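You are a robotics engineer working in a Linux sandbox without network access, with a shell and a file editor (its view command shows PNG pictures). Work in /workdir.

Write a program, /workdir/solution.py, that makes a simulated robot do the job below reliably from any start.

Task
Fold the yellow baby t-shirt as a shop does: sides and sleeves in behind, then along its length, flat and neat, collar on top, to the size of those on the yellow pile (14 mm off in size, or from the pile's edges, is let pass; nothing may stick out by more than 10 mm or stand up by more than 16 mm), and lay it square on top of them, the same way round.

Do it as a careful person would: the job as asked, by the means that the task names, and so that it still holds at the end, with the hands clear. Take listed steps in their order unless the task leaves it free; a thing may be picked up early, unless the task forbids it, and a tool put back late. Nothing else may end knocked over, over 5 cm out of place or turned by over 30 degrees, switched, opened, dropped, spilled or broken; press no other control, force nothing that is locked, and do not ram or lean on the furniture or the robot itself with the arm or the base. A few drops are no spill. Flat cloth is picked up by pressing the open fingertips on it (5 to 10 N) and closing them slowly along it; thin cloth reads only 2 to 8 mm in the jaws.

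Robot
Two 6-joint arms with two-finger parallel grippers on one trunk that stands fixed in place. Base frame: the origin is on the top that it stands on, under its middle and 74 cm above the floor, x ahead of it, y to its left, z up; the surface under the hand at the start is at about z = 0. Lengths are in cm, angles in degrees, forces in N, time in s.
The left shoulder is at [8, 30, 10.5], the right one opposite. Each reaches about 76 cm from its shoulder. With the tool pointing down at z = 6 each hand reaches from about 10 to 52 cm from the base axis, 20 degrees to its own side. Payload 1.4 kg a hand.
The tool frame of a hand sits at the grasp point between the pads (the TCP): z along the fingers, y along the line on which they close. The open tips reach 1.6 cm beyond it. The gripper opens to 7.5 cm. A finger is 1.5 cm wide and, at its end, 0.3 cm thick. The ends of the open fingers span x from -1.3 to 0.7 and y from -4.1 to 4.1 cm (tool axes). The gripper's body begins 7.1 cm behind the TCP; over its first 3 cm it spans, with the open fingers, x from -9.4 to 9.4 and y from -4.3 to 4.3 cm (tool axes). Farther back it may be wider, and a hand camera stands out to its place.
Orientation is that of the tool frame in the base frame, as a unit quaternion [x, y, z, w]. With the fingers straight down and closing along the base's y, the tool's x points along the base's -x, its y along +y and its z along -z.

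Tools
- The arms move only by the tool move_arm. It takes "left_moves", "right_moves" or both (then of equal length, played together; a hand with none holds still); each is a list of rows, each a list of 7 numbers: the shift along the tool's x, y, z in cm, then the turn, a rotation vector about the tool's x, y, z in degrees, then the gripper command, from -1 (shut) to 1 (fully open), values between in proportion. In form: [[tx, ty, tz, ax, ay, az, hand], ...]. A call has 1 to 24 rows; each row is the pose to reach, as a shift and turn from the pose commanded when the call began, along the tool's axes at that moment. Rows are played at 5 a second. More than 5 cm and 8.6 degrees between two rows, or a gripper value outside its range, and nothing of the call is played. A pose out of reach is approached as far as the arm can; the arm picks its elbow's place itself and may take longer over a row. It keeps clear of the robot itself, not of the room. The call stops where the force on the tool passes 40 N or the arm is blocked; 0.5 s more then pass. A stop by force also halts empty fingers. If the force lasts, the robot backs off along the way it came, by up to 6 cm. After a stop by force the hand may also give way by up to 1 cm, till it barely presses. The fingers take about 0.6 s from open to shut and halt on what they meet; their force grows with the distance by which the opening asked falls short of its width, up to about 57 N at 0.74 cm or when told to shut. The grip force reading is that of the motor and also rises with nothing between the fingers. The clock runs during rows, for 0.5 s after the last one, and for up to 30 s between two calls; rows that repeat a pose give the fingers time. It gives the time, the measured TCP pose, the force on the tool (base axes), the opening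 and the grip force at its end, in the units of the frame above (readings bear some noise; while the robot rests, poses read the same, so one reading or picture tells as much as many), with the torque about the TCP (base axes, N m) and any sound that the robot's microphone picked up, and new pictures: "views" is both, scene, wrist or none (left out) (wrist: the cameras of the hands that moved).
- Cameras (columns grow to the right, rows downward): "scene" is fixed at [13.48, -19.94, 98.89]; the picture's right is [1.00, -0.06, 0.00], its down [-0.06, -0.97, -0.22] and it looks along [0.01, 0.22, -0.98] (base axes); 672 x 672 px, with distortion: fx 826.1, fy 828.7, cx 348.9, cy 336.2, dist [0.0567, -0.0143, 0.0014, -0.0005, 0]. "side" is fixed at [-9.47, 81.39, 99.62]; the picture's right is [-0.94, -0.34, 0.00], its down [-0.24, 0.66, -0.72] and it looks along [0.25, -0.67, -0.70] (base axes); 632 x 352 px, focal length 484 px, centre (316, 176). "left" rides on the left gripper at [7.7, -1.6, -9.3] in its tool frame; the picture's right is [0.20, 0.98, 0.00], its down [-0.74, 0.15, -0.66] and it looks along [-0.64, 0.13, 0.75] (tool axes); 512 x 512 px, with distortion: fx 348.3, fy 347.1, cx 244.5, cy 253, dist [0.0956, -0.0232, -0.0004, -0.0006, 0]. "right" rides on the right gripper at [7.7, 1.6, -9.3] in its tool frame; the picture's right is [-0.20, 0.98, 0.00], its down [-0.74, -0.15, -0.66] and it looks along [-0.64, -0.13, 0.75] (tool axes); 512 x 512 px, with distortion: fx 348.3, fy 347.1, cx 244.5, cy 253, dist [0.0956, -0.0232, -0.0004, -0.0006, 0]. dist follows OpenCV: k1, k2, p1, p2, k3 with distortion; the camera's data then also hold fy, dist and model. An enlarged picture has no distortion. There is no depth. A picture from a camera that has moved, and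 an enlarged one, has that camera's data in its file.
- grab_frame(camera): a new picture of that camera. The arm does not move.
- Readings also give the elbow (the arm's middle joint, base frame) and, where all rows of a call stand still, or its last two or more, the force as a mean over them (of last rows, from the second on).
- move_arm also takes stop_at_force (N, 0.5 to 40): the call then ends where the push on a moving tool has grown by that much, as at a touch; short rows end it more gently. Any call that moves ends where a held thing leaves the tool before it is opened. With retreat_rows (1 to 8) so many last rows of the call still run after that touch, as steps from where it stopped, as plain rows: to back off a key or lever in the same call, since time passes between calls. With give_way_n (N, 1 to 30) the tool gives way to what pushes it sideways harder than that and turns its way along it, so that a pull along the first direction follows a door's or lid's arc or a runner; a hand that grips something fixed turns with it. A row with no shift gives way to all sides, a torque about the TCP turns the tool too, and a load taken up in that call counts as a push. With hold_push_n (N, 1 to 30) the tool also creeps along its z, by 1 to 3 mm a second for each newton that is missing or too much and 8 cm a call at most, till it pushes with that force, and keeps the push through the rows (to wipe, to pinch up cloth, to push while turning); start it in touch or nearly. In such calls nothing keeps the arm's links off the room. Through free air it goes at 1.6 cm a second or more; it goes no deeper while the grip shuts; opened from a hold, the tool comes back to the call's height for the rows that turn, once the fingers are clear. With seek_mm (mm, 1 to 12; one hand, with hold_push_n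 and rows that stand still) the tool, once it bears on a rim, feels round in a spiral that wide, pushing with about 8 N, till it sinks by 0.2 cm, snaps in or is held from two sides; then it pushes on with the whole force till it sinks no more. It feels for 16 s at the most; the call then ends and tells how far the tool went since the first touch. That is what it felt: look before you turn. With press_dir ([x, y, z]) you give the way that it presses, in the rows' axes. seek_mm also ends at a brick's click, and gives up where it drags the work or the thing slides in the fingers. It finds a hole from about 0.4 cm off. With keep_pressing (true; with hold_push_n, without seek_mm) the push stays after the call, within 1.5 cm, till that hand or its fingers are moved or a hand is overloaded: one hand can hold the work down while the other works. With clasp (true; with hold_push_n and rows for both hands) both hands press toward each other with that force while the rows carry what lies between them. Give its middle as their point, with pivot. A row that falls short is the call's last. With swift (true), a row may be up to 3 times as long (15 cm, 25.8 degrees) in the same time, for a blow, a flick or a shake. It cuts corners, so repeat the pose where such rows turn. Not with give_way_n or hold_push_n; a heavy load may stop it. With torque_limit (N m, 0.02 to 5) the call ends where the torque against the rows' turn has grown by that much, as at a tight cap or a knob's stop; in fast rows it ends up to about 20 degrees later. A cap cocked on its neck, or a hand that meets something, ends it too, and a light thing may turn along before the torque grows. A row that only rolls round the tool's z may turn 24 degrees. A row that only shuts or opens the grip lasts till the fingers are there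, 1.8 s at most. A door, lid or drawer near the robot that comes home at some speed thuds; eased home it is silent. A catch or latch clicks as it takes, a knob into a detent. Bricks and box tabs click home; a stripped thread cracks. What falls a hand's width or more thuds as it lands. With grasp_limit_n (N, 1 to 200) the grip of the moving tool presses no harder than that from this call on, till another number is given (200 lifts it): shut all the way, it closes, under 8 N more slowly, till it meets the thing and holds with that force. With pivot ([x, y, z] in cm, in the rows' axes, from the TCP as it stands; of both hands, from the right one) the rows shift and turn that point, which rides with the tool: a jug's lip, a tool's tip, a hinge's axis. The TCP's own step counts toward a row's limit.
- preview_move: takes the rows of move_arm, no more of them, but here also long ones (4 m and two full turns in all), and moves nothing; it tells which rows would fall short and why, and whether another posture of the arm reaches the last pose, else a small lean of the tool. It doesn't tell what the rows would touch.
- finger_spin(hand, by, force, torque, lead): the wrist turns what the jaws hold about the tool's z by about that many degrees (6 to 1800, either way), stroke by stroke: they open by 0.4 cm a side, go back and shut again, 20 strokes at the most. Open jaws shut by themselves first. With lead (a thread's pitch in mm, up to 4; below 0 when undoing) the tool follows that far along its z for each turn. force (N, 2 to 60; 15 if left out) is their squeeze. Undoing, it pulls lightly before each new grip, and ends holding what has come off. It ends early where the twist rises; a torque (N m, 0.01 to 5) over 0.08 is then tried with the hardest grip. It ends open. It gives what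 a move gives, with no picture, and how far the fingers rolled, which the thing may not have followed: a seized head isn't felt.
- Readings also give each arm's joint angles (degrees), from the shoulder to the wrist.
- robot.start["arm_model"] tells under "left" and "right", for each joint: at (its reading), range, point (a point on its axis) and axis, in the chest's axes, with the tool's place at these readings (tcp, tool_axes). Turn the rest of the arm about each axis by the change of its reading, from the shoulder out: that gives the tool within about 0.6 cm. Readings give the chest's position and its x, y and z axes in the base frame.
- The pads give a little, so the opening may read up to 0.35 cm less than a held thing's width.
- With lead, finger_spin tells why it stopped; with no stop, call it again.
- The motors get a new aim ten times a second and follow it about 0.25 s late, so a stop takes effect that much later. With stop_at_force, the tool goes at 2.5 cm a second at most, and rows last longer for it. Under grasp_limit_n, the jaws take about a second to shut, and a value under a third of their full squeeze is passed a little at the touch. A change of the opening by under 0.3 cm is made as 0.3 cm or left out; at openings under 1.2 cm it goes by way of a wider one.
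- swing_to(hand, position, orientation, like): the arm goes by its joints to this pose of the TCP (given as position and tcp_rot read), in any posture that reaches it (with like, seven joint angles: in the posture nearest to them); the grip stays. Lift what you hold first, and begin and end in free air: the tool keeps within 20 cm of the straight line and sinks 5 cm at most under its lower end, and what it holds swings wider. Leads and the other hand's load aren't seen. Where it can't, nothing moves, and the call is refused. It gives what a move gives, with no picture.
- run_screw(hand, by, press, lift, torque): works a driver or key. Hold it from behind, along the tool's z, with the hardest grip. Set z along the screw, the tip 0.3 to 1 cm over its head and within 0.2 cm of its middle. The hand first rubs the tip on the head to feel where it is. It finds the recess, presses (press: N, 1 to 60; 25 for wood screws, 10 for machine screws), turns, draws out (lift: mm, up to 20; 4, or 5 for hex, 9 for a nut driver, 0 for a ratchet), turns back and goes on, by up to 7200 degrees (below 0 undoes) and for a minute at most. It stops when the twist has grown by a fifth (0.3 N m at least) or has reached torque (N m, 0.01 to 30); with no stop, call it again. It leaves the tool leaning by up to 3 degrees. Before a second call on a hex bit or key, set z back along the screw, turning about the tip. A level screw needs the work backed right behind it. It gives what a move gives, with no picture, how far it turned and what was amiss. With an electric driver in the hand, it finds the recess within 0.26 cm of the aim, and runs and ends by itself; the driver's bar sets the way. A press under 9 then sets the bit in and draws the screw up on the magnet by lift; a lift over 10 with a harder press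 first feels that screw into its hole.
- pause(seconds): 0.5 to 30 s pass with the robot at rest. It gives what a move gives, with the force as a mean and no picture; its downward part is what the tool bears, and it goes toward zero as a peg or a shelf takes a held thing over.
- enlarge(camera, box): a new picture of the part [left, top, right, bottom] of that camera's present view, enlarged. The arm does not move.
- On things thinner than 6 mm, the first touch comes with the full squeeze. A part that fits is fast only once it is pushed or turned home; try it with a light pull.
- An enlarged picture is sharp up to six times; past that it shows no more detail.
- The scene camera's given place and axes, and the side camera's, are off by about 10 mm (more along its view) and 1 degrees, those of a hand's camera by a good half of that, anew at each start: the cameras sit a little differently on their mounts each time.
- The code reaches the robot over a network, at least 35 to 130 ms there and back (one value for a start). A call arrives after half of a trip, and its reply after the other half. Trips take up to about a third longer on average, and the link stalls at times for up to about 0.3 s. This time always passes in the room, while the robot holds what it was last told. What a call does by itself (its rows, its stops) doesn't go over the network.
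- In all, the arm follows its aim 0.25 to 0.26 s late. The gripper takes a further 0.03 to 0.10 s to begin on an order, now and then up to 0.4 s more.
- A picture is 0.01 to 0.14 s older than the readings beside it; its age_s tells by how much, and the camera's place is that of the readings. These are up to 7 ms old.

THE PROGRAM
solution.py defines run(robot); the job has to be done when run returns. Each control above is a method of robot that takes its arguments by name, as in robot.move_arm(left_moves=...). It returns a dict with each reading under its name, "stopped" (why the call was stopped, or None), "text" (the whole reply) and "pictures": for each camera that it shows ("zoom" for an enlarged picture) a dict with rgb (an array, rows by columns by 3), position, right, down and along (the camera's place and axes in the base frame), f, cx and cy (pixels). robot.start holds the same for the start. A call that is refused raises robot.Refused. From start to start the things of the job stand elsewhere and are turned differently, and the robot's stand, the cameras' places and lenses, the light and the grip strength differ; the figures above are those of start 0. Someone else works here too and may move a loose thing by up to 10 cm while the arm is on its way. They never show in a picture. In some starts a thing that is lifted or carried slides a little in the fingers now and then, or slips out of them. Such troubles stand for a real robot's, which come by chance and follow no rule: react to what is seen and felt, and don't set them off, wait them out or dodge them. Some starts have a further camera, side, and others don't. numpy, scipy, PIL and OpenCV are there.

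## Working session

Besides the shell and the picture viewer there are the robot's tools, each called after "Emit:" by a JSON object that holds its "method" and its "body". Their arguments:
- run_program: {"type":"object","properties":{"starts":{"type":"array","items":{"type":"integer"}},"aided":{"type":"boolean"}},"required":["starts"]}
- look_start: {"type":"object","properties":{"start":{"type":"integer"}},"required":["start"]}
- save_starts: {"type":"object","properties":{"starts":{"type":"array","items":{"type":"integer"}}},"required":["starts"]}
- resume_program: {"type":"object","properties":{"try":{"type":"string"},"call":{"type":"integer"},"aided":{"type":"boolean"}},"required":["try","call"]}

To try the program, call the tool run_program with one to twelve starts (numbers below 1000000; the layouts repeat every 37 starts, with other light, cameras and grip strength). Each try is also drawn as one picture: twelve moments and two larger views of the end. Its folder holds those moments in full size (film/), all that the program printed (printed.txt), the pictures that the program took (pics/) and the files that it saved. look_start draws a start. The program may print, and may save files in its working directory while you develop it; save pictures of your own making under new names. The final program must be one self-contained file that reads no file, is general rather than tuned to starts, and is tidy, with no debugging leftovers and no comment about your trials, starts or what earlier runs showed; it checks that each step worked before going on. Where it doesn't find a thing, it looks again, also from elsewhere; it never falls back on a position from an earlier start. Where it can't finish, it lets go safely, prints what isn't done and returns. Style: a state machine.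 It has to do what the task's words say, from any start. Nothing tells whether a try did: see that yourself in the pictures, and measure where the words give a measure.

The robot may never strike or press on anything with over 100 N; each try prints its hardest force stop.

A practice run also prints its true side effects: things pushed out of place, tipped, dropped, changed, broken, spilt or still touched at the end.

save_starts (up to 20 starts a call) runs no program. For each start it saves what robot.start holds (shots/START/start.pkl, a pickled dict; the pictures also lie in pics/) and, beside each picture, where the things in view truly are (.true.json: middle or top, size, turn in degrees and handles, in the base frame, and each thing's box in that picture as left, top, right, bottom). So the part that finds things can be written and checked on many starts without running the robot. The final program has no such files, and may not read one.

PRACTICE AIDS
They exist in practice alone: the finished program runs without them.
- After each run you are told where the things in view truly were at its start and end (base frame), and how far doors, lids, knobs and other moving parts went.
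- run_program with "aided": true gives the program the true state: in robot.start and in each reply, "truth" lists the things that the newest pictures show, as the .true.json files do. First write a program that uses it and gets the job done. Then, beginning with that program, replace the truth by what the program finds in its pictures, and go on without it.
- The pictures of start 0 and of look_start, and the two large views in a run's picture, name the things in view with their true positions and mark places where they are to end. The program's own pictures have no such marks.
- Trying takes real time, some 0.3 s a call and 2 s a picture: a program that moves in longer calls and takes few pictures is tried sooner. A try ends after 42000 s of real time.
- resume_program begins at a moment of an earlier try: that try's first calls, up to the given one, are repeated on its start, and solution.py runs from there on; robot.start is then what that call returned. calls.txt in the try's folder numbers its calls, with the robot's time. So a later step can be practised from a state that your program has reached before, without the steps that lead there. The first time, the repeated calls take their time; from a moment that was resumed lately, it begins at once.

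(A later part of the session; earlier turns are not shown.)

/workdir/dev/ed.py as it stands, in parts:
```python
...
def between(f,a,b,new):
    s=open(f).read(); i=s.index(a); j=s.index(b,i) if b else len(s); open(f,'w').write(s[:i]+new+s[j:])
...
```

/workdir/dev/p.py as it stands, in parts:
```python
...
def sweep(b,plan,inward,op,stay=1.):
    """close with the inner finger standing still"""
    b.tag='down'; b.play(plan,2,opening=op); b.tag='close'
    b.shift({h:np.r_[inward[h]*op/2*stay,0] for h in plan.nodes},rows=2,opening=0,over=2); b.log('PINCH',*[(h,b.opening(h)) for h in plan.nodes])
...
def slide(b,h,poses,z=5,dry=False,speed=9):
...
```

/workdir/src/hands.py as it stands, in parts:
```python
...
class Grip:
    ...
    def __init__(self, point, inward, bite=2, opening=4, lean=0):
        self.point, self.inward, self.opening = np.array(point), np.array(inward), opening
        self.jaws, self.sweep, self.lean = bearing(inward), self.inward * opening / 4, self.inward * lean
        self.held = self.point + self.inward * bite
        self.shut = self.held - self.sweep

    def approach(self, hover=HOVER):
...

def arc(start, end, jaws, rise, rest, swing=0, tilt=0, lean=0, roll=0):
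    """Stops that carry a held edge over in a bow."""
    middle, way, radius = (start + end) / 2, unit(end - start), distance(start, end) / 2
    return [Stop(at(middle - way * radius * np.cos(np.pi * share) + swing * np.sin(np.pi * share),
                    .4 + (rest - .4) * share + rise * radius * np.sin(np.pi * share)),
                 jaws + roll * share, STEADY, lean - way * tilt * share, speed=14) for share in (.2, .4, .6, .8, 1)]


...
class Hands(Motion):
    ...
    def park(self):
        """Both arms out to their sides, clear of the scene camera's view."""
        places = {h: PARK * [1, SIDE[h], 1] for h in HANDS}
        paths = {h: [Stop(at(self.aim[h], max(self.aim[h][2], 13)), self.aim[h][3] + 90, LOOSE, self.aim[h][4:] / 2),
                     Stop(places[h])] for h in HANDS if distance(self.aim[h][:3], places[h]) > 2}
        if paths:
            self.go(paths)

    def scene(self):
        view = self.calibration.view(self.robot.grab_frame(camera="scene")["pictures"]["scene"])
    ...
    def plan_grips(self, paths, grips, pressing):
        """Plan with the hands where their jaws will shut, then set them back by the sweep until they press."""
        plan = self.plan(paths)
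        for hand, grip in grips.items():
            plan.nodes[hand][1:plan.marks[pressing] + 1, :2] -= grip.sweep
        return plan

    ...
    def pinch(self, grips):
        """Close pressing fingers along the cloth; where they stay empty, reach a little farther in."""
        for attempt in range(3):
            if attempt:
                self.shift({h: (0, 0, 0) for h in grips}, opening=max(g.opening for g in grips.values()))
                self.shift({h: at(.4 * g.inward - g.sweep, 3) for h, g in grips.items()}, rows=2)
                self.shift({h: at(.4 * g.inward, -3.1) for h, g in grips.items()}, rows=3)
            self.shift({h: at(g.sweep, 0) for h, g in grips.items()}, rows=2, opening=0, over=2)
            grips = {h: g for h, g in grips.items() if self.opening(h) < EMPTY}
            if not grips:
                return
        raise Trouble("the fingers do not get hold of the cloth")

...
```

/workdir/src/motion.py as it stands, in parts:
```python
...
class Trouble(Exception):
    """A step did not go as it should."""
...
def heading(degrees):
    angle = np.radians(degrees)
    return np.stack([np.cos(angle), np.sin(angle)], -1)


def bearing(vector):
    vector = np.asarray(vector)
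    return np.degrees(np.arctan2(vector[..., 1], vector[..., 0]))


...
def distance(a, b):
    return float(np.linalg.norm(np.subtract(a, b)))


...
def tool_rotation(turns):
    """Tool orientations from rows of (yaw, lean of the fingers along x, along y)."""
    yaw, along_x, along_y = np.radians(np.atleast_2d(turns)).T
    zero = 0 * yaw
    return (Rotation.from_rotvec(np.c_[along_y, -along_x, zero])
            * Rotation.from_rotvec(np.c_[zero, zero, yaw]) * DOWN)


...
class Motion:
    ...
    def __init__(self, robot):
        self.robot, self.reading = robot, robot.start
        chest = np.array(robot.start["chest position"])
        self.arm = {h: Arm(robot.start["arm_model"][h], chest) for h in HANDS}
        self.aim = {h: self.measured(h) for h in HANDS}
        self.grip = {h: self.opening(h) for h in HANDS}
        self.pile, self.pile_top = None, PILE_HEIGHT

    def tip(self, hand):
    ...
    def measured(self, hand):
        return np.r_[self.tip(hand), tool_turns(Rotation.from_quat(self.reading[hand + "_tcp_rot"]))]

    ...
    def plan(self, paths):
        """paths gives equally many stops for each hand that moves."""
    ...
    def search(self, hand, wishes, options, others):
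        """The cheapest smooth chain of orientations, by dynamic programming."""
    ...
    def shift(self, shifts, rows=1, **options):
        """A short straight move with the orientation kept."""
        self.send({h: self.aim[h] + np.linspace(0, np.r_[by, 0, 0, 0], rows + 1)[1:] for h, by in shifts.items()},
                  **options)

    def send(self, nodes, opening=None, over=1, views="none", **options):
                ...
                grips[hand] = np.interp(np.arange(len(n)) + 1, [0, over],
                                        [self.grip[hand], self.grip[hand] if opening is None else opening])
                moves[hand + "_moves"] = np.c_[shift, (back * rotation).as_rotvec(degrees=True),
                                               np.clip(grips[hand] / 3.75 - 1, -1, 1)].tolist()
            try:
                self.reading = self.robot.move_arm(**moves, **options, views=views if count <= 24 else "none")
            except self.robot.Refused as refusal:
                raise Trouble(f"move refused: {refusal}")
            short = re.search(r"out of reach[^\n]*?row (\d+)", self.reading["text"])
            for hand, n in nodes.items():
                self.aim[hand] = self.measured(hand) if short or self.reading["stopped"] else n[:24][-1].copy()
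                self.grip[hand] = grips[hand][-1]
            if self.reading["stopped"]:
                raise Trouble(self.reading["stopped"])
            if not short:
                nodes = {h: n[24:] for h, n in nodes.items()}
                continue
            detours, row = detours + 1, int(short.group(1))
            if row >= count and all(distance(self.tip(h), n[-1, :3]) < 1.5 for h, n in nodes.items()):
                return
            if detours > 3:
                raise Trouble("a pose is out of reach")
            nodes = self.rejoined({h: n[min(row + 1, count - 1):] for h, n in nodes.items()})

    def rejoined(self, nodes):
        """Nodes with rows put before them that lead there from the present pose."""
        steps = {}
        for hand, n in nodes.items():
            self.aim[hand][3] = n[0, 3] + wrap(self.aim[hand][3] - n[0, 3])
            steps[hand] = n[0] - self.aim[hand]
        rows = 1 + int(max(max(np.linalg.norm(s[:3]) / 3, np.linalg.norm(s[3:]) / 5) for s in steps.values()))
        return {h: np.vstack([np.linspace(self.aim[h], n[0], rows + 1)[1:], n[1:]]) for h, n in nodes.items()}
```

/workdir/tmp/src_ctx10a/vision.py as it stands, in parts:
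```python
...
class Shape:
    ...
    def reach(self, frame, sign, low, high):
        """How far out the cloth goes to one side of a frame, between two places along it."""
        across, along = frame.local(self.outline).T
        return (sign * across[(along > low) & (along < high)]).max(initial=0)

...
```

```bash
cd /workdir && cat dev/h.py dev/last.py dev/sum.py dev/grid.py dev/after.py dev/ed.py dev/fake.py; cat tmp/t8.py
```

```text
"""dev harness round src/motion.py"""
import sys,os,time,pickle; sys.path[:0]=['/workdir/src','/workdir/dev']
from motion import *
from lib import project,topview,rigid2
from tv import grid
A=np.array
REF=[[21.0, 5.8, 0.2], [18.4, 2.6, 0.2], [28.9, -4.2, 0.2], [13.4, -1.0, 1.2],[16.7, 9.4, 0.3]]
def startno(): return int(os.getcwd().split('start')[-1].split('_')[0]) if 'start' in os.getcwd() else 0
def variant():
    import fcntl
    with open('/workdir/tmp/queue','r+') as f:
        fcntl.flock(f,fcntl.LOCK_EX); L=f.read().split('\n'); f.seek(0); f.truncate(); f.write('\n'.join(L[1:]))
    print('variant',L[0]); return eval('dict('+L[0]+')')
class Proxy:
    def __init__(s,robot): s._r=robot; s.start=robot.start; s.Refused=robot.Refused; s.calls=0; s.truth=robot.start.get('truth')
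    def __getattr__(s,n):
        def f(**k):
            r=getattr(s._r,n)(**k); s.calls+=1
            if r.get('truth'): s.truth=r['truth']
            return r
        return f
class Dev(Motion):
    def __init__(s,robot,state=None):
        s.f=open('log.txt','w',buffering=1); s.t0=time.time(); s.mem={}; s.start=startno(); s.tag=''
        if not state: return super().__init__(Proxy(robot))
        s.robot=Proxy(robot); d=pickle.load(open('/workdir/runs/'+state+'.pkl','rb')); s.robot.calls,s.robot.truth=d.pop('calls'),d.pop('truth'); s.__dict__.update(d); s.pile_top=6
        if not isinstance(s.pile,Frame): s.pile=Frame(s.mem['pile'][:2],s.mem['pyaw']+90)
    def log(s,*a): print(*a,file=s.f)
    def save(s,name):
        s.log('SAVE',name,s.robot.calls); pickle.dump(dict({k:getattr(s,k) for k in('arm','aim','grip','reading','mem','pile')},calls=s.robot.calls,truth=s.robot.truth),open(name+'.pkl','wb'))
    def things(s): t=s.robot.truth; return t['things'] if isinstance(t,dict) else t
    def shirt(s): return next((x for x in s.things() if x['name'].startswith('yellow baby')),None)
    def plan(s,paths):
        t=time.process_time(); p=super().plan(paths); s.log(f'  plan cost={p.cost:.1f} clash={p.clash:.1f} cpu={time.process_time()-t:.1f}'); return p
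    def send(s,nodes,**k):
        try: super().send(nodes,**k)
        except Trouble as e: s.log('TROUBLE',e,[l for l in s.reading['text'].split('\n') if 'reach' in l]); raise
        finally:
            s.log(f"{s.tag} #{s.robot.calls} t={s.reading['time_s']} w={time.time()-s.t0:.0f}",*[f"| {h[0]} {s.tip(h).round(1)} d={(s.tip(h)-s.aim[h][:3]).round(1)} {s.aim[h][3:].round()} o={s.opening(h)}" for h in nodes])
    def cam(s,c):
        if c not in s.mem: s.mem[c]={k:v for k,v in s.robot.grab_frame(camera=c)['pictures'][c].items() if k!='rgb'}
        return s.mem[c]
    def zoom(s,name,c,half=24,z=0):
        cam=s.cam('scene'); u=project(cam,A([[c[0]+i*half,c[1]+j*half,z] for i in(-1,1) for j in(-1,1)])); m=project(cam,at(c,z))[0]; r=min(335,np.linalg.norm(u[0]-u[1])*.58)
        m=np.clip(m,r,672-r); p=s.robot.enlarge(camera='scene',box=[int(v) for v in(*(m-r),*(m+r))])['pictures']['zoom']
        x,y,res=(c[0]-half,c[0]+half),(c[1]-half,c[1]+half),300/half
        cv2.imwrite(name+'.jpg',grid(topview(p,z,x,y,res),x,y,res)[...,::-1])
        x=s.shirt() if s.robot.truth else None
        if x: s.log('   truth',name,*[f'{k}={x[k]}'.replace(' ','') for k in('centre','top_z','own_corners','neck','lies_open','corners') if k in x])
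    def sideview(s,name,c,half=15):
        cam=s.cam('side'); m=project(cam,A(c,float))[0]; r=min(170,half*cam['f']/distance(c,cam['position'])); m=np.clip(m,r,[632-r,352-r])
        cv2.imwrite(name+'.jpg',cv2.resize(s.robot.enlarge(camera='side',box=[int(v) for v in(*(m-r),*(m+r))])['pictures']['zoom']['rgb'],(600,600))[...,::-1])
    def approach(s,tracks,z=-.8,lean=None):
        """tracks: hand -> [(point,jaws), stops...]"""
        paths={}
        for h,t in tracks.items():
            p,j=t[0]
            l=lean[h] if lean else (0,0); paths[h]=[Stop(at(p,9),j,FREE,l),Stop(at(p,max(z,0)+3.3),j,TOUCH,l),Stop(at(p,z),j,TOUCH,l,speed=9)]+list(t[1:])
        return s.plan(paths)
    def pinch(s,plan,op=4,over=1):
        hands=list(plan.nodes); s.tag='down'; s.play(plan,2,opening=op); todo=hands
        for k in range(3):
            s.tag='close'; s.shift({h:[0,0,-.03*(over>1)*over] for h in todo},rows=over,opening=0,over=over)
            s.log('PINCH',k,over,*[(h,s.opening(h)) for h in todo])
            todo=[h for h in todo if s.opening(h)<.1]
            if not todo: return
            s.tag='retry'; s.shift({h:[0,0,2.5] for h in todo},rows=2); s.shift({h:[0,0,0] for h in todo},opening=op+1); s.shift({h:[0,0,-2.8] for h in todo},rows=3)
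        raise Trouble('pinch')
    def release(s,op=3,hands=HANDS):
        s.tag='open'; s.shift({h:[0,0,0] for h in hands},opening=op)
    def park(s,hands=HANDS,up=7):
        s.tag='park'; s.go({h:[Stop(s.aim[h][:3]+[0,0,up],s.aim[h][3]+90,HOLD),Stop([27,SIDE[h]*42,14],None)] for h in hands})
import sys,glob,os,cv2,numpy as np
# last.py RUN N : the last N looks of each start
T=[]; n=int(sys.argv[2]); s=int(os.environ.get('S',230))
for r in sorted(glob.glob(f'/workdir/runs/{sys.argv[1]}*'),key=lambda r:(int(r.split("start")[-1].split("_")[0]),r)):
    F=sorted(glob.glob(r+'/'+os.environ.get('G','p*')+'.jpg'))[-n:]
    for f in F: im=cv2.resize(cv2.imread(f),(s,s),interpolation=cv2.INTER_AREA); cv2.putText(im,r.split("start")[-1]+os.path.basename(f)[:-4],(3,16),0,.55,(0,0,255),2); T.append(im)
    T+=[np.zeros((s,s,3),np.uint8)]*((n-len(F))*(len(glob.glob(f"/workdir/runs/{sys.argv[1]}*"))>1))
c=min(len(T),int(os.environ.get('C',6))); T+=[0*T[0]]*(-len(T)%c)
cv2.imwrite('/workdir/tmp/a.jpg',np.vstack([np.hstack(T[i:i+c]) for i in range(0,len(T),c)]),[1,92])
import sys,glob,re
for r in sorted(glob.glob(f'/workdir/runs/{sys.argv[1]}*'),key=lambda r:(int(r.split("start")[-1].split("_")[0]),r)):
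    o=[]
    for l in open(r+'/log.txt'):
        w=l.split()
        if l.startswith('STATE'): o.append(f'>{w[1][:7]}@{w[3]}')
        elif l.startswith('DETOUR'): m=re.search(r'(left|right) hand.*\(row \d+: ([^;]*)',l); o.append('D:'+(m.group(1)[0]+m.group(2)[-12:] if m else ''))
        elif l.startswith('PINCH') and w[2]!='1': o.append('P'+w[2])
        elif l.startswith('OFFSET') and '-o' in sys.argv: o.append(re.sub(r'\s+',',',l[12:].strip()))
        elif l.startswith('TROUBLE'): o.append('!'+l[8:50].strip())
        elif l.startswith('NOTE'): o.append(l[5:].strip())
        elif re.match(r'\w*Error',l): o.append(l[:100].strip())
    print(r.split('start')[-1],*[x for i,x in enumerate(o) if i==0 or x!=o[i-1]])
import sys,glob,os,cv2,numpy as np
# grid.py RUN start:first-last ... : chosen looks
T=[]; s=int(os.environ.get('S',250))
for a in sys.argv[2:]:
    k,r=a.split(':'); 
    for part in r.split(','):
        lo,hi=(part.split('-')+[part])[:2] if '-' in part else (part,part)
        for i in range(int(lo),int(hi)+1):
            f=f'/workdir/runs/{sys.argv[1]}_start{k}/p{i:02d}.jpg'
            im=cv2.resize(cv2.imread(f),(s,s),interpolation=cv2.INTER_AREA) if os.path.exists(f) else np.zeros((s,s,3),np.uint8)
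            cv2.putText(im,f'{k}p{i}',(3,16),0,.55,(0,0,255),2); T.append(im)
c=min(len(T),int(os.environ.get('C',6))); T+=[0*T[0]]*(-len(T)%c)
cv2.imwrite('/workdir/tmp/a.jpg',np.vstack([np.hstack(T[i:i+c]) for i in range(0,len(T),c)]),[1,92])
import sys,glob,os,cv2,numpy as np
# after.py RUN state [before] : the look after each run of a state
T=[]; s=int(os.environ.get('S',230))
for r in sorted(glob.glob(f'/workdir/runs/{sys.argv[1]}*'),key=lambda r:(int(r.split("start")[-1].split("_")[0]),r)):
    want=False; last=None
    for l in open(r+'/log.txt'):
        w=l.split()
        if l.startswith('STATE') and w[1]==sys.argv[2]: want=w[3]
        if l.startswith('SHIRT'):
            if want:
                for n in ([last] if len(sys.argv)>3 else [])+[int(w[1])]:
                    im=cv2.resize(cv2.imread(f'{r}/p{n:02d}.jpg'),(s,s),interpolation=cv2.INTER_AREA); cv2.putText(im,f'{r.split("start")[-1]}p{n}@{want}',(3,16),0,.5,(0,0,255),2); T.append(im)
            want=False; last=int(w[1])
c=min(len(T),int(os.environ.get('C',6))); T+=[0*T[0]]*(-len(T)%c)
cv2.imwrite('/workdir/tmp/a.jpg',np.vstack([np.hstack(T[i:i+c]) for i in range(0,len(T),c)]),[1,92])
def sub(f,old,new):
    s=open(f).read(); assert old in s,(f,old[:50]); open(f,'w').write(s.replace(old,new))
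def between(f,a,b,new):
    s=open(f).read(); i=s.index(a); j=s.index(b,i) if b else len(s); open(f,'w').write(s[:i]+new+s[j:])
M,V,H,J=('/workdir/src/'+n+'.py' for n in('motion','vision','hands','job')); D='/workdir/dev/j.py'
"""dry run on a saved start: the robot does what it is told, the scene picture never changes"""
from j import *
class Fake:
    Refused=ValueError
    def __init__(s,k): s.start=pickle.load(open(f'/workdir/shots/{k}/start.pkl','rb')); s.r=dict(s.start,stopped=None,text='')
    def grab_frame(s,camera): return dict(pictures=s.start['pictures'])
    def move_arm(s,**k):
        s.r=dict(s.r)
        for h in HANDS:
            if h+'_moves' in k:
                m=A(k[h+'_moves']); d=np.diff(np.vstack([np.zeros(7),m]),axis=0); assert np.linalg.norm(d[:,:3],axis=1).max()<5,'long row'
                R=Rotation.from_quat(s.r[h+'_tcp_rot']); s.r[h+'_position']=s.r[h+'_position']+R.apply(m[-1,:3]); s.r[h+'_tcp_rot']=(R*Rotation.from_rotvec(m[-1,3:6],degrees=True)).as_quat(); s.r[h+'_opening']=max(.3,(m[-1,6]+1)*3.75)
        return s.r
from t7 import *
import job
for x,y,a in ((22,-32,1),(31,-33,332),(30,-31,38),(24,52,196),(34,40,215),(29,42,154),(16,50,180),(19,54,185),(25,32,190),(30,32,155)):
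  for sg in (1,-1):
      job.SIGNS=(sg,); b.pile=Frame((x,y),a); K=b.frame=Frame(BESIDE_PILE*[1,np.sign(y)],a); b.find_shirt=lambda *a:synth(RECT,K); b.pile_top=6; T(f'stack{x,y,a,sg}',b.stack,(9,10,12,-3))
```

```bash
cd /workdir && cat runs/087_start28/log.txt | cut -c1-260 | head -70; sed -n 55,110p runs/087_start28/calls.txt | cut -c1-200
```

```text
STATE fold_length call 56
  plan cost=0 clash=-2.6
  #57 t=143 w=4 |r [ 14.9 -50.1  13.8] d=[-0.1 -0.1 -0.2] [-66.   1.  -2.] o=2.6 f=-1.1
SHIRT 1 549 top=3.0 z=0.7 open=0.59
  plan cost=34 clash=-1.1
  #60 t=154 w=16 |l [10.   5.2  2.9] d=[ 0.  -0.  -0.1] [-173.   -7.   -8.] o=3.96 f=-0.7 |r [  8.7 -11.    3.1] d=[0.1 0.1 0.1] [163.   2.  16.] o=4.0 f=-0.2
  plan cost=21 clash=-1.1
  #62 t=156 w=26 |l [10.5  5.1  1.2] d=[ 0.5 -0.1  2. ] [-158.  -15.  -16.] o=3.96 f=20.6 |r [  8.5 -11.2   0.4] d=[-0.1 -0.1  1.2] [178.  -6.   8.] o=4.03 f=15.3
  #63 t=157 w=38 |l [9.6 7.  0.6] d=[-0.4  2.7  1.4] [-158.  -15.  -16.] o=0.0 f=21.9 |r [ 9.1 -8.9  0.7] d=[0.2 1.2 1.5] [178.  -6.   8.] o=0.42 f=13.8
  #64 t=158 w=49 |l [10.4  5.1  1. ] d=[0.3 0.8 1.8] [-158.  -15.  -16.] o=4.03 f=21.5
  #65 t=159 w=59 |l [10.2  5.3  1.8] d=[ 0.2  0.5 -0.4] [-158.  -15.  -16.] o=4.0 f=-1.2
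  #66 t=160 w=73 |l [10.3  4.7  1.1] d=[0.3 0.2 2. ] [-158.  -15.  -16.] o=4.03 f=20.5
  #67 t=161 w=83 |l [9.7 6.5 0.7] d=[-0.5  3.   1.6] [-158.  -15.  -16.] o=0.0 f=24.0
  #68 t=162 w=92 |l [8.8 8.3 0.6] d=[-1.3  4.8  1.5] [-158.  -15.  -16.] o=3.89 f=27.1
  #69 t=164 w=103 |l [9.7 5.3 1.7] d=[-0.5  1.3 -0.4] [-158.  -15.  -16.] o=4.0 f=-4.7
  #70 t=165 w=115 |l [10.   3.7  1.1] d=[-0.2  0.1  2.1] [-158.  -15.  -16.] o=4.03 f=23.2
  #71 t=166 w=124 |l [10.5  1.3  1.3] d=[ 0.2 -1.3  2.3] [-158.  -15.  -16.] o=0.0 f=16.3
PINCH calls 9 ('l', 0.0) ('r', 0.42)
TROUBLE the fingers do not get hold of the cloth
  #72 t=167 w=135 |l [11.   0.1  1.6] d=[ 0.7 -2.5  2.6] [-158.  -15.  -16.] o=3.98 f=15.6 |r [ 9.2 -8.4  0.7] d=[0.3 1.7 1.5] [178.  -6.   8.] o=4.0 f=12.7
STATE fold_length call 72
  plan cost=5 clash=-1.6
  #74 t=174 w=149 |l [14.8 50.2 14.1] d=[-0.2  0.2  0.1] [-9.  9.  2.] o=4.0 f=0.6 |r [ 15.  -49.8  13.8] d=[-0.   0.2 -0.2] [ 9.  9. -2.] o=4.03 f=-0.3
SHIRT 2 516 top=3.0 z=0.7 open=0.55
  plan cost=58 clash=-0.5
  #77 t=183 w=158 |l [9.9 3.1 2.9] d=[ 0.   0.  -0.1] [-175.   -7.   -8.] o=4.0 f=1.2 |r [ 8.6 -9.6  2.9] d=[ 0.1 -0.  -0.1] [176.  11.  16.] o=4.03 f=0.9
  plan cost=36 clash=-0.5
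  #79 t=185 w=166 |l [10.   2.5  1. ] d=[ 0.1 -0.6  1.8] [-175.  -23.   -8.] o=3.98 f=13.1 |r [ 8.8 -9.6  0.7] d=[ 0.3 -0.1  1.5] [161.  -5.  16.] o=4.03 f=21.4
  #80 t=186 w=177 |l [10.1  0.6  1.2] d=[ 0.1 -1.5  2. ] [-175.  -23.   -8.] o=0.0 f=11.2 |r [ 9.1 -7.2  0.6] d=[0.3 1.4 1.4] [161.  -5.  16.] o=0.44 f=11.5
DETOUR ["left hand out of reach, approached as far as the arm can: row 1 (row 1: the arm can't take that pose from this posture; short by 0.0 cm and 4.0 degree"]
  #82 t=189 w=200 |l [10.1  0.9  0.8] d=[ 0.  -1.2  1.6] [-175.  -23.   -8.] o=3.98 f=26.4
  #83 t=190 w=210 |l [10.1  1.3  1.3] d=[ 0.1 -1.4 -0.9] [-175.  -23.   -8.] o=3.96 f=2.9
  #84 t=191 w=222 |l [9.9 1.4 0.7] d=[-0.1 -0.9  1.6] [-175.  -23.   -8.] o=3.98 f=27.8
  #85 t=192 w=233 |l [9.9 0.8 0.8] d=[-0.2 -0.5  1.7] [-175.  -23.   -8.] o=0.0 f=27.1
  #86 t=193 w=244 |l [10.1 -0.7  1.1] d=[-0. -2.  2.] [-175.  -23.   -8.] o=3.96 f=25.6
  #87 t=194 w=254 |l [9.8 0.7 1.5] d=[-0.2 -1.1 -0.6] [-175.  -23.   -8.] o=3.98 f=5.7
  #88 t=195 w=265 |l [9.8 0.8 0.8] d=[-0.3 -0.7  1.8] [-175.  -23.   -8.] o=3.98 f=31.0
  #89 t=197 w=279 |l [9.5 0.9 0.7] d=[-0.7  0.4  1.7] [-175.  -23.   -8.] o=0.31 f=28.0
PINCH calls 10 ('l', 0.31) ('r', 0.44)
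  #90 t=201 w=307 |l [19.3  2.5  6.9] d=[-0.1  1.3 -2.2] [-115.   -6.  -55.] o=0.26 f=-2.7 |r [18.3 -9.5  9.1] d=[ 0.  0. -0.] [101.   6.  55.] o=0.4 f=-0.8
  #93 t=205 w=341 |l [37.   0.7  0.9] d=[-0.3  1.2 -1.7] [ -7.  -6. -55.] o=0.26 f=1.0 |r [ 36.1 -11.    2.6] d=[-0.   0.1 -0. ] [-7.  6. 55.] o=0.4 f=1.0
  #96 t=206 w=351 |l [37.2  0.4  1.4] d=[-0.2  0.9 -1.2] [ -7.  -6. -55.] o=1.96 f=2.0 |r [ 36.2 -11.    2.6] d=[ 0.   0.1 -0. ] [-7.  6. 55.] o=1.98 f=0.3
  #99 t=208 w=363 |l [37.4  4.2  6. ] d=[-0.4  1.4 -2.6] [ -7.  -4. -38.] o=1.96 f=-2.9 |r [ 35.8 -14.6   8.2] d=[ 0.  -0.1 -0.4] [-7.  4. 38.] o=1.98 f=-1.9
STATE press call 99
  plan cost=1 clash=-1.5
  #100 t=213 w=366 |l [15.1 51.2 12.3] d=[ 0.1  1.2 -1.7] [66.  9.  2.] o=1.96 f=2.0 |r [ 15.1 -50.   14. ] d=[ 0.1  0.  -0. ] [-66.   1. -10.] o=1.98 f=2.2
SHIRT 6 280 top=4.6 z=1.3 open=0.32
NOTE K [17.9 17.9] -7
  plan cost=2 clash=-3.2
  #105 t=234 w=488 |r [37.6 -7.2  3.9] d=[-0.2 -0.  -0.6] [-7.  0.  0.] o=7.5 f=-2.0
STATE turn_packet call 105
  plan cost=1 clash=-2.0
  #106 t=238 w=492 |r [ 14.8 -50.1  13.8] d=[-0.2 -0.1 -0.2] [-66.   9.  -2.] o=7.5 f=1.7
SHIRT 7 295 top=3.3 z=1.0 open=0.34
NOTE K [18.4 18.3] -9
STATE fetch_pile call 107
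PILE [24.6 31.4] 170 ([25.1, 31.4, 5.0], 169.0)
  plan cost=0 clash=-2.5
  #110 t=246 w=507 |l [27.9 23.5 10.8] d=[-0.1  1.5 -2.2] [-9.  0.  0.] o=7.48 f=-3.0
  plan cost=0 clash=-2.6
  #111 t=249 w=510 |l [14.9 51.4 12.4] d=[-0.1  1.4 -1.6] [66.  1.  2.] o=7.48 f=-0.5
PILE [25.4 24.8] 170 ([25.7, 24.8, 5.0], 169.0)
STATE fetch_pile call 112
PILE [25.5 24.8] 170 ([25.7, 24.8, 5.0], 169.0)
  plan cost=0 clash=-2.6
  #114 t=255 w=524 |l [27.9 23.7 10.7] d=[-0.1  1.7 -2.3] [-18.   0.   0.] o=7.48 f=-3.1
  plan cost=0 clash=-2.6
  #115 t=259 w=529 |l [15.2 51.8 12.4] d=[ 0.2  1.8 -1.6] [66.  1.  2.] o=7.48 f=0.7
PILE [25.3 24.2] 170 ([25.9, 24.2, 5.0], 170.0)
STATE fetch_pile call 116
55 137.9 s move_arm
56 139.7 s move_arm
57 143.1 s move_arm
58 143.3 s grab_frame
59 149.9 s move_arm
60 153.6 s move_arm
61 153.8 s grab_frame
62 155.8 s move_arm
63 157.0 s move_arm
64 158.1 s move_arm
65 159.1 s move_arm
66 160.4 s move_arm
67 161.4 s move_arm
68 162.5 s move_arm
69 163.5 s move_arm
70 164.8 s move_arm
71 165.8 s move_arm
72 167.0 s move_arm
73 172.8 s move_arm
74 174.3 s move_arm
75 174.4 s grab_frame
76 180.6 s move_arm
77 183.3 s move_arm
78 183.4 s grab_frame
79 185.4 s move_arm
80 186.4 s move_arm
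81 187.9 s move_arm
82 188.7 s move_arm
83 189.8 s move_arm
84 191.0 s move_arm
85 192.1 s move_arm
86 193.1 s move_arm
87 194.2 s move_arm
88 195.4 s move_arm
89 197.0 s move_arm
90 200.7 s move_arm
91 200.8 s grab_frame
92 201.0 s enlarge
93 204.9 s move_arm
94 205.1 s grab_frame
95 205.2 s enlarge
96 206.3 s move_arm
97 206.4 s grab_frame
98 206.6 s enlarge
99 208.2 s move_arm
100 212.7 s move_arm
101 212.8 s grab_frame
102 218.9 s move_arm
103 224.4 s move_arm
104 229.8 s move_arm
105 234.5 s move_arm
106 238.5 s move_arm
107 238.7 s grab_frame
108 239.1 s grab_frame
109 245.2 s move_arm
110 246.1 s move_arm
```

```bash
cd /workdir && cat runs/088_start28/log.txt | cut -c1-260; grep -h "d=" runs/086_start28/log.txt | cut -c1-200 | sed -n 25,60p
```

```text
STATE stack call 112
SHIRT 1 295 top=3.3 z=1.0 open=0.34
NOTE K [18.4 18.3] -9
  plan cost=82 clash=-0.4
  #115 t=258 w=10 |l [38.6  5.1  1.6] d=[-0.1  1.3 -2.2] [-162.   16.    0.] o=4.99 f=1.3 |r [ 36.3 -12.7   3.9] d=[ 0.1 -0.1  0.1] [-21.   3.   7.] o=4.99 f=0.2
  plan cost=74 clash=-0.4
  #117 t=260 w=25 |l [38.7  5.   0.6] d=[-0.1  1.2  1.4] [-162.   16.    0.] o=5.02 f=18.7 |r [ 36.2 -12.7   0.3] d=[ 0.1 -0.   1.1] [-21.   3.   7.] o=4.99 f=9.3
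  #118 t=262 w=38 |l [40.6  3.2  0.8] d=[1.8 0.7 1.6] [-162.   16.    0.] o=0.0 f=10.0 |r [ 37.  -11.3   0.3] d=[0.4 0.2 1.1] [-21.   3.   7.] o=0.77 f=4.9
  #119 t=268 w=83 |l [41.2  1.5  1.2] d=[ 2.4 -1.   2. ] [-162.   16.    0.] o=5.04 f=9.6
  #120 t=269 w=91 |l [40.   3.1  1.2] d=[ 1.2 -0.3 -1. ] [-162.   16.    0.] o=5.04 f=0.8
  #121 t=270 w=103 |l [39.9  3.1  0.9] d=[1.2 0.2 1.8] [-162.   16.    0.] o=4.73 f=14.2
  #122 t=272 w=116 |l [41.  2.  1.] d=[2.2 0.3 1.9] [-162.   16.    0.] o=0.22 f=9.7
PINCH calls 5 ('l', 0.22) ('r', 0.77)
DETOUR ['left hand out of reach, approached as far as the arm can: row 11 (row 11: joint 6 at its end (1 is at the shoulder); short by 0.5 cm and 8.0 degrees)']
  #123 t=274 w=143 |l [37.4  3.7  2.9] d=[0. 0. 0.] [-155.    0.  -52.] o=0.2 f=0.2 |r [ 35.2 -11.4   5.4] d=[0. 0. 0.] [ 2.  7. 45.] o=0.73 f=-3.3
TROUBLE move refused: row 21 steps farther than a row can; nothing moved
  #124 t=276 w=149 |l [37.4  3.7  2.8] d=[-0.  0. -0.] [-155.    0.  -52.] o=4.0 f=0.2 |r [ 35.2 -11.3   5.5] d=[-0.   0.1  0.1] [ 2.  7. 45.] o=4.03 f=-0.1
STATE stack call 124
  plan cost=3 clash=-1.5
  #126 t=283 w=163 |l [15.1 50.2 13.8] d=[ 0.1  0.2 -0.2] [6. 9. 2.] o=4.0 f=2.9 |r [ 15.4 -50.4  13.5] d=[ 0.4 -0.4 -0.5] [-66.   1. -10.] o=4.03 f=-0.7
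SHIRT 2 301 top=4.0 z=1.2 open=0.34
NOTE K [19.4 18.1] -8
  plan cost=82 clash=0.3
  #128 t=288 w=170 |r [ 36.2 -13.9   3.9] d=[0.1 0.1 0.1] [-20.   3.   8.] o=5.04 f=0.8 |l [38.   1.2  3.8] d=[-0.2  0.   0. ] [ 4.  1. -8.] o=4.99 f=1.0
  plan cost=80 clash=0.3
  #130 t=291 w=178 |l [38.2  1.   0.4] d=[ 0.1 -0.2  1.2] [ 4.  1. -8.] o=4.99 f=7.0 |r [ 36.4 -13.8   0.3] d=[0.3 0.2 1.1] [-20.   3.   8.] o=5.04 f=7.6
  #131 t=292 w=190 |l [38.2 -0.1  0.4] d=[-0.1 -0.   1.2] [ 4.  1. -8.] o=0.2 f=2.1 |r [ 36.7 -12.8   0.2] d=[ 0.2 -0.   1. ] [-20.   3.   8.] o=0.62 f=3.3
PINCH calls 1 ('l', 0.2) ('r', 0.62)
  #132 t=297 w=239 |l [23.7  1.8 23.1] d=[-0.6 -0.2  0.3] [-98.   3. -71.] o=0.2 f=-2.1 |r [ 22.1 -11.1  22.7] d=[-0.4 -0.2 -0.1] [82. 20. 69.] o=0.55 f=1.4
  #135 t=301 w=279 |l [34.  28.2 22.7] d=[-0.4 -0.3 -0. ] [-100.   26.  -39.] o=0.2 f=-1.7 |r [31.6 15.6 23.2] d=[-0.5 -0.3  0.5] [80. 19. 71.] o=0.55 f=0.0
  #138 t=305 w=314 |l [25.1 29.9 16.5] d=[-0.3 -0.2 -0.1] [-115.   30.  -14.] o=0.2 f=1.9 |r [22.8 17.5 17.2] d=[-0.3  0.1  0.5] [125.  12.  61.] o=0.55 f=1.4
DETOUR ['left hand out of reach, approached as far as the arm can: row 1 (row 1: joint 6 at its end (1 is at the shoulder); short by 0.3 cm and 5.0 degrees)']
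DETOUR ['left hand out of reach, approached as far as the arm can: row 1 (row 1: joint 6 at its end (1 is at the shoulder); short by 0.3 cm and 6.0 degrees)']
DETOUR ['left hand out of reach, approached as far as the arm can: row 1 (row 1: joint 6 at its end (1 is at the shoulder); short by 0.3 cm and 6.0 degrees)']
  #144 t=308 w=366 |l [25.1 29.5 16.3] d=[0. 0. 0.] [-119.   29.  -16.] o=0.2 f=-2.6 |r [22.7 17.5 16.3] d=[0. 0. 0.] [127.  12.  60.] o=0.55 f=-1.4
TROUBLE a pose is out of reach
  #145 t=310 w=380 |l [25.1 29.7 16.3] d=[0.  0.1 0. ] [-119.   29.  -16.] o=3.98 f=-0.6 |r [22.7 17.5 16.4] d=[0.  0.  0.1] [127.  12.  60.] o=3.96 f=0.2
STATE stack call 145
  plan cost=3 clash=-1.5
  #147 t=317 w=397 |l [15.3 50.4 14.7] d=[0.3 0.4 0.7] [6. 1. 2.] o=3.98 f=0.2 |r [ 15.6 -50.1  14.9] d=[ 0.6 -0.1  0.9] [ 9.  9. -2.] o=3.96 f=3.3
  plan cost=3 clash=-1.4
  #149 t=321 w=402 |r [24.9 -1.5 18. ] d=[ 0.2 -0.1 -0. ] [-28. -13.  24.] o=7.46 f=1.4
  plan cost=10 clash=-2.4
  #150 t=324 w=405 |r [ 23.1 -19.1  18.5] d=[ 0.4 -0.1  0.5] [-88.  16.   8.] o=7.46 f=-2.3
  plan cost=3 clash=-1.5
  #151 t=326 w=408 |r [42.2 -2.3 18.5] d=[ 0.2 -0.1  0.5] [-49.   2.  25.] o=7.46 f=-5.3
  plan cost=3 clash=-2.0
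  #152 t=330 w=412 |l [41.  25.3 18.6] d=[0.3 0.4 0.6] [ 77.   8. -32.] o=7.48 f=-0.8
  plan cost=2 clash=-2.1
  #153 t=332 w=414 |r [ 40.9 -24.7  18.8] d=[0.2 0.3 0.8] [-77.   8.  32.] o=7.46 f=-0.7
TROUBLE the shirt is not found
  plan cost=1 clash=-1.7
  #154 t=335 w=417 |l [15.3 50.1 14.6] d=[0.3 0.1 0.6] [66.  1. 10.] o=7.48 f=2.2 |r [ 15.7 -50.2  14.5] d=[ 0.7 -0.2  0.5] [-66.   1. -10.] o=7.46 f=2.9
NOTE end top 11.6 mid [3.2 0.7] neck [3.2 7.1] corners [(-6.6, -4.4, 8.1), (-7.0, 8.1, 6.6), (13.7, 4.9, 5.3), (8.9, -6.0, 4.9)] pile [25.7 24.8] 169.0
  plan cost=1 clash=-1.6
  #156 t=338 w=421 |l [40.4 30.4 16.5] d=[0.4 0.4 0.5] [ 0. 14.  0.] o=7.48 f=-4.1 |r [ 40.3 -30.   16.9] d=[0.3 0.  0.9] [ 0. 14.  0.] o=7.46 f=2.4
  #41 t=99 w=382 |l [33.7 -7.1  6.5] d=[-0.1  0.1 -0.5] [-2.  7. -6.] o=1.96 f=-2.0
  #42 t=104 w=385 |l [15.  50.1 14. ] d=[-0.   0.1  0. ] [66.  9.  2.] o=1.96 f=1.4
  #44 t=108 w=390 |r [ 31.  -24.9   2.4] d=[-0.   0.2  0.2] [-3.  0.  0.] o=3.96 f=2.7
  #46 t=109 w=396 |r [ 31.2 -25.5   0. ] d=[0.  0.1 0.8] [-3.  0.  0.] o=3.96 f=6.1
  #47 t=110 w=403 |r [ 31.2 -24.7   0.1] d=[ 0.  -0.   0.9] [-3.  0.  0.] o=0.22 f=8.7
  #48 t=114 w=433 |r [34.2 -3.   1.2] d=[-0.2  0.2  0.2] [-3. -2. -7.] o=0.2 f=-0.5
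  #49 t=115 w=440 |r [34.2 -3.   1.2] d=[-0.1  0.2  0.2] [-3. -2. -7.] o=2.0 f=-0.7
  #50 t=117 w=448 |r [34.7 -1.5  7. ] d=[ 0.1  0.  -0. ] [-3.  7. -2.] o=2.0 f=2.0
  #51 t=121 w=451 |r [ 14.7 -50.2  13.9] d=[-0.3 -0.2 -0.1] [-66.   9.  -2.] o=2.0 f=2.0
  #56 t=140 w=524 |r [ 23.1 -11.    4.2] d=[-0.1  0.1 -0.3] [-6.  0.  0.] o=2.6 f=-1.1
  #57 t=143 w=528 |r [ 14.9 -50.1  13.8] d=[-0.1 -0.1 -0.2] [-66.   1.  -2.] o=2.6 f=2.0
  #59 t=148 w=533 |l [35.1  2.5  3.8] d=[ 0.  -0.1  0.3] [7. 0. 0.] o=3.96 f=0.9 |r [ 33.9 -13.4   3.7] d=[ 0.2 -0.3  0.2] [-17.   8.   0.] o=4.0 f=1.0
  #61 t=150 w=542 |l [35.   2.4  0.4] d=[-0.  -0.3  1.2] [7. 0. 0.] o=3.96 f=6.9 |r [ 33.8 -13.1   0.1] d=[0.1 0.  0.9] [-17.   8.   0.] o=4.0 f=5.6
  #62 t=151 w=553 |l [35.   1.8  0.2] d=[-0.2  0.2  1. ] [7. 0. 0.] o=0.15 f=3.5 |r [ 34.2 -11.9   0.3] d=[0.2 0.2 1.1] [-17.   8.   0.] o=0.33 f=4.9
  #64 t=159 w=637 |l [14.5  3.4  2.4] d=[ 0.1 -0.1  0.2] [-185.   -5.  -39.] o=0.15 f=2.0 |r [ 13.3 -10.5   2.1] d=[ 0.1 -0.2 -0.1] [160.   5.  31.] o=0.33 f=-0.2
  #65 t=160 w=650 |l [14.5  3.4  2.3] d=[ 0.1 -0.   0.1] [-185.   -5.  -39.] o=1.96 f=0.2 |r [ 13.3 -10.4   2.1] d=[ 0.  -0.1 -0.1] [160.   5.  31.] o=2.05 f=0.4
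  #66 t=162 w=663 |l [14.5  6.9  8.1] d=[-0.2  0.  -0.1] [-185.   -3.  -22.] o=1.96 f=-2.7 |r [ 13.  -13.8   8. ] d=[-0.  -0.1 -0.2] [175.  -5.  22.] o=2.05 f=-4.2
  #68 t=169 w=669 |l [15.  50.1 14.1] d=[0.  0.1 0.1] [-24.   1.   2.] o=1.96 f=0.4 |r [ 15.  -50.   13.9] d=[-0.  -0.  -0.1] [ 9.  1. -2.] o=2.05 f=0.0
  #73 t=191 w=794 |r [9.8 0.3 4.3] d=[-0.2 -0.  -0.2] [-11.  -8.   0.] o=7.5 f=-1.4
  #74 t=195 w=798 |r [ 15.1 -50.2  13.8] d=[ 0.1 -0.2 -0.2] [-51.   9.  -2.] o=7.5 f=-0.5
  #77 t=204 w=835 |r [29.9 -4.9  8. ] d=[-0.1  0.1 -0.2] [19.  0.  0.] o=7.5 f=-1.5
  #78 t=208 w=838 |r [ 15.2 -50.4  13.9] d=[ 0.2 -0.4 -0.1] [-66.   9.  -2.] o=7.5 f=-1.6
  #81 t=214 w=849 |l [27.9 22.2 12.7] d=[-0.1  0.2 -0.3] [-9.  0.  0.] o=7.5 f=-2.6
  #82 t=218 w=852 |l [15.  50.1 13.9] d=[-0.   0.1 -0.1] [66.  1.  2.] o=7.5 f=-2.1
  #86 t=224 w=861 |l [27.5  3.1  4.1] d=[ 0.  -0.1  0.3] [15.  0.  0.] o=4.99 f=1.8 |r [ 28.6 -14.2   4.1] d=[0.1 0.1 0.3] [-9.  0.  0.] o=4.99 f=0.0
  #88 t=226 w=872 |l [27.5  3.   0.7] d=[ 0.1 -0.2  1.5] [15.  0.  0.] o=4.97 f=8.9 |r [ 28.7 -14.1   0.5] d=[0.2 0.1 1.3] [-9.  0.  0.] o=4.97 f=10.0
  #89 t=227 w=891 |l [28.   1.4  0.6] d=[ 0.1 -0.6  1.4] [15.  0.  0.] o=0.26 f=5.9 |r [ 29.  -12.4   0.6] d=[0.3 0.6 1.4] [-9.  0.  0.] o=0.53 f=7.7
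  #91 t=234 w=968 |l [26.9 30.9  7.7] d=[-0.1  0.1  0.1] [  3.   3. -27.] o=0.24 f=0.2 |r [24.7 16.   8. ] d=[-0.1  0.   0.4] [-21.   5.  35.] o=0.51 f=1.2
  #92 t=235 w=983 |l [26.9 30.9  7.7] d=[-0.2  0.1  0.1] [  3.   3. -27.] o=3.54 f=-0.2 |r [24.7 15.9  7.8] d=[-0.1 -0.   0.2] [-21.   5.  35.] o=3.5 f=0.5
  #93 t=236 w=995 |l [27.3 33.5 13.4] d=[-0.2  0.2 -0.2] [  3.   5. -16.] o=3.54 f=-1.3 |r [24.5 13.4 13.9] d=[ 0.1 -0.1  0.3] [-21.   4.  25.] o=3.5 f=-2.6
  #94 t=242 w=1001 |l [15.1 50.  13.9] d=[ 0.1 -0.  -0.1] [66.  1.  2.] o=3.54 f=2.4 |r [ 15.1 -50.2  13.7] d=[ 0.1 -0.2 -0.3] [-51.   9.  -2.] o=3.5 f=-1.0
  #101 t=263 w=1218 |l [21.7 27.4 10.4] d=[-0.  -0.  -0.1] [-9.  0.  0.] o=7.46 f=-3.1
  #102 t=266 w=1221 |l [14.8 49.9 13.9] d=[-0.2 -0.1 -0.1] [66.  1.  2.] o=7.46 f=0.5
  #106 t=271 w=1256 |l [24.5 26.7 14. ] d=[-0.2  0.2 -0.1] [-16.   2.  -0.] o=7.46 f=-4.0
  #107 t=275 w=1266 |l [15.  49.8 13.9] d=[ 0.  -0.2 -0.1] [66.  1.  2.] o=7.46 f=-3.9
  #109 t=277 w=1270 |l [25.3 29.6 18.1] d=[0.  0.2 0.1] [ 79.  18. -16.] o=7.46 f=1.8
```

```bash
cd /workdir && cp -r src tmp/src_ctx11a
cat > tmp/e1.py <<'E'
import sys; sys.path.insert(0,'/workdir/dev'); from ed import *
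between(M,'''            short = re.search(r"out of reach''','''    def rejoined''','''            short = re.search(r"out of reach[^\\n]*?row (\\d+)[^\\n]*?short by ([\\d.]+)", self.reading["text"])
            row = int(short.group(1)) if short else min(count, 24)
            for hand, n in nodes.items():
                self.aim[hand], self.grip[hand] = n[row - 1].copy(), grips[hand][row - 1]
                if self.reading["stopped"] or f"{hand} hand out of reach" in self.reading["text"]:
                    kept = 3 * (not self.reading["stopped"] and float(short.group(2)) < .8)
                    self.aim[hand][kept:] = self.measured(hand)[kept:]
                    self.astray.add(hand)
            if self.reading["stopped"]:
                raise Trouble(self.reading["stopped"])
            if not short:
                nodes = {h: n[24:] for h, n in nodes.items()}
                continue
            detours += 1
            if row >= count and all(distance(self.aim[h][:3], n[-1, :3]) < 1.5 for h, n in nodes.items()):
                return
            if detours > 3:
                raise Trouble("a pose is out of reach")
            nodes = self.rejoined({h: n[min(row + 1, count - 1):] for h, n in nodes.items()})

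    def settle(self):
        """After a move was cut short, command the intended pose anew, since rows count from the last command."""
        while self.astray:
            hand = self.astray.pop()
            rotation = tool_rotation(self.aim[hand][3:])[0]
            try:
                self.reading = self.robot.swing_to(
                    hand=hand, position=(self.aim[hand][:3] - rotation.apply(TIP)).tolist(),
                    orientation=rotation.as_quat().tolist(), like=list(self.reading[hand + "_joint angles"]))
            except self.robot.Refused:
                self.aim[hand] = self.measured(hand)

''')
sub(M,"        self.pile, self.pile_top = None, PILE_HEIGHT\n","        self.pile, self.pile_top, self.astray = None, PILE_HEIGHT, set()\n")
sub(H,"""        if paths:
            self.go(paths)
""","""        if paths:
            self.go(paths)
        self.settle()
""")
sub(H,'''        self.jaws, self.sweep, self.lean = bearing(inward), self.inward * opening / 4, self.inward * lean
        self.held = self.point + self.inward * bite
        self.shut = self.held - self.sweep
''','''        self.jaws, self.lean = bearing(inward), self.inward * lean
        self.slide, self.sweep = np.zeros(3), at(self.inward * opening / 4, 0)
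        self.held = self.point + self.inward * bite
        self.shut = self.held - self.sweep[:2]
''')
sub(H,'''def arc(start''','''class Scoop(Grip):
    """A leaning grip whose lower finger slides in under a thick edge and stays there while the jaws shut."""

    def __init__(self, point, inward, depth, opening, lean, gap=1):
        super().__init__(point, inward, depth, opening, lean)
        cosine, sine = heading(lean)
        self.slide, self.sweep = at(self.inward * (gap + depth), 0), -at(self.inward * cosine, sine) * opening / 2
        self.shut = self.held


def arc(start''')
sub(H,"plan.nodes[hand][1:plan.marks[pressing] + 1, :2] -= grip.sweep","plan.nodes[hand][1:plan.marks[pressing] + 1, :3] -= grip.slide + grip.sweep")
sub(H,'''                self.shift({h: at(.4 * g.inward - g.sweep, 3) for h, g in grips.items()}, rows=2)
''','''                self.shift({h: at(.4 * g.inward, 3) - g.slide - g.sweep for h, g in grips.items()}, rows=2)
''')
sub(H,'''            self.shift({h: at(g.sweep, 0) for h, g in grips.items()}, rows=2, opening=0, over=2)
''','''            if any(g.slide.any() for g in grips.values()):
                self.shift({h: g.slide for h, g in grips.items()}, rows=3)
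            self.shift({h: g.sweep for h, g in grips.items()}, rows=2, opening=0, over=2)
''')
sub(D,"s.__dict__.update(d)\n","s.astray=set(); s.__dict__.update(d)\n")
E
python3 tmp/e1.py; grep -rh "out of reach" runs/08*/log.txt | cut -c1-220 | sort | uniq -c | sort -rn | head -8; cat runs/086_start27/log.txt | grep -n -E "STATE|NOTE|SHIRT|PINCH" | head -40; python3 dev/grid.py 086 27:4-9 22:9-14
```

```text
      2 TROUBLE a pose is out of reach
      2 DETOUR ['left hand out of reach, approached as far as the arm can: row 1 (row 1: joint 6 at its end (1 is at the shoulder); short by 0.3 cm and 6.0 degrees)']
      1 DETOUR ['left hand out of reach, approached as far as the arm can: row 7 (row 7: the arm would meet the other arm; short by 2.4 cm and 1.0 degrees)']
      1 DETOUR ['left hand out of reach, approached as far as the arm can: row 4 (row 4: the arm would meet the other arm; short by 2.1 cm and 1.0 degrees)']
      1 DETOUR ['left hand out of reach, approached as far as the arm can: row 2 (row 2: the arm would meet the other arm; short by 1.9 cm and 0.0 degrees)']
      1 DETOUR ['left hand out of reach, approached as far as the arm can: row 11 (row 11: joint 6 at its end (1 is at the shoulder); short by 0.5 cm and 8.0 degrees)']
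      1 DETOUR ['left hand out of reach, approached as far as the arm can: row 1 (row 1: the arm would meet the other arm; short by 1.0 cm and 0.0 degrees)']
      1 DETOUR ['left hand out of reach, approached as far as the arm can: row 1 (row 1: joint 6 at its end (1 is at the shoulder); short by 0.3 cm and 5.0 degrees)']
1:STATE survey call 0
10:STATE survey call 5
12:STATE look_over call 7
13:SHIRT 1 313 top=5.2 z=1.7 open=0.35
14:STATE spread call 8
17:STATE look_over call 10
20:SHIRT 2 332 top=4.9 z=1.4 open=0.36
21:STATE spread call 12
31:PINCH calls 1 ('l', 0.2) ('r', 0.29)
35:STATE look_over call 20
38:SHIRT 3 605 top=3.5 z=0.6 open=0.65
39:NOTE rect 1.0 [0.2 0.4]
40:STATE turn_over call 22
50:PINCH calls 1 ('l', 0.16) ('r', 0.21)
54:STATE look_over call 32
57:SHIRT 4 895 top=3.3 z=0.5 open=0.93
58:NOTE flat 0.7 [19.  18.8] 895
59:STATE fold_side call 34
67:PINCH calls 1 ('r', 0.18)
71:STATE check_sides call 41
74:SHIRT 5 705 top=3.4 z=0.6 open=0.74
75:NOTE r [6.8 7.3 7.6 8.6 8.8]
76:STATE fold_side call 43
84:PINCH calls 1 ('l', 0.2)
88:STATE check_sides call 50
91:SHIRT 6 492 top=3.3 z=0.8 open=0.52
92:NOTE l [6.  6.7 7.3 7.9 8. ]
93:NOTE r [7.8 8.  7.9 8.1 8.3]
94:STATE press_sides call 52
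97:STATE fold_length call 56
100:SHIRT 7 505 top=2.7 z=0.7 open=0.54
101:NOTE grip 4.6
107:PINCH calls 1 ('l', 0.38) ('r', 0.21)
111:STATE press call 66
114:SHIRT 8 267 top=5.0 z=1.6 open=0.29
115:NOTE K [17.6 17. ] 177
118:STATE turn_packet call 73
121:SHIRT 9 264 top=4.9 z=1.3 open=0.29
122:NOTE K [17.  17.2] 176
125:STATE turn_packet call 77
```

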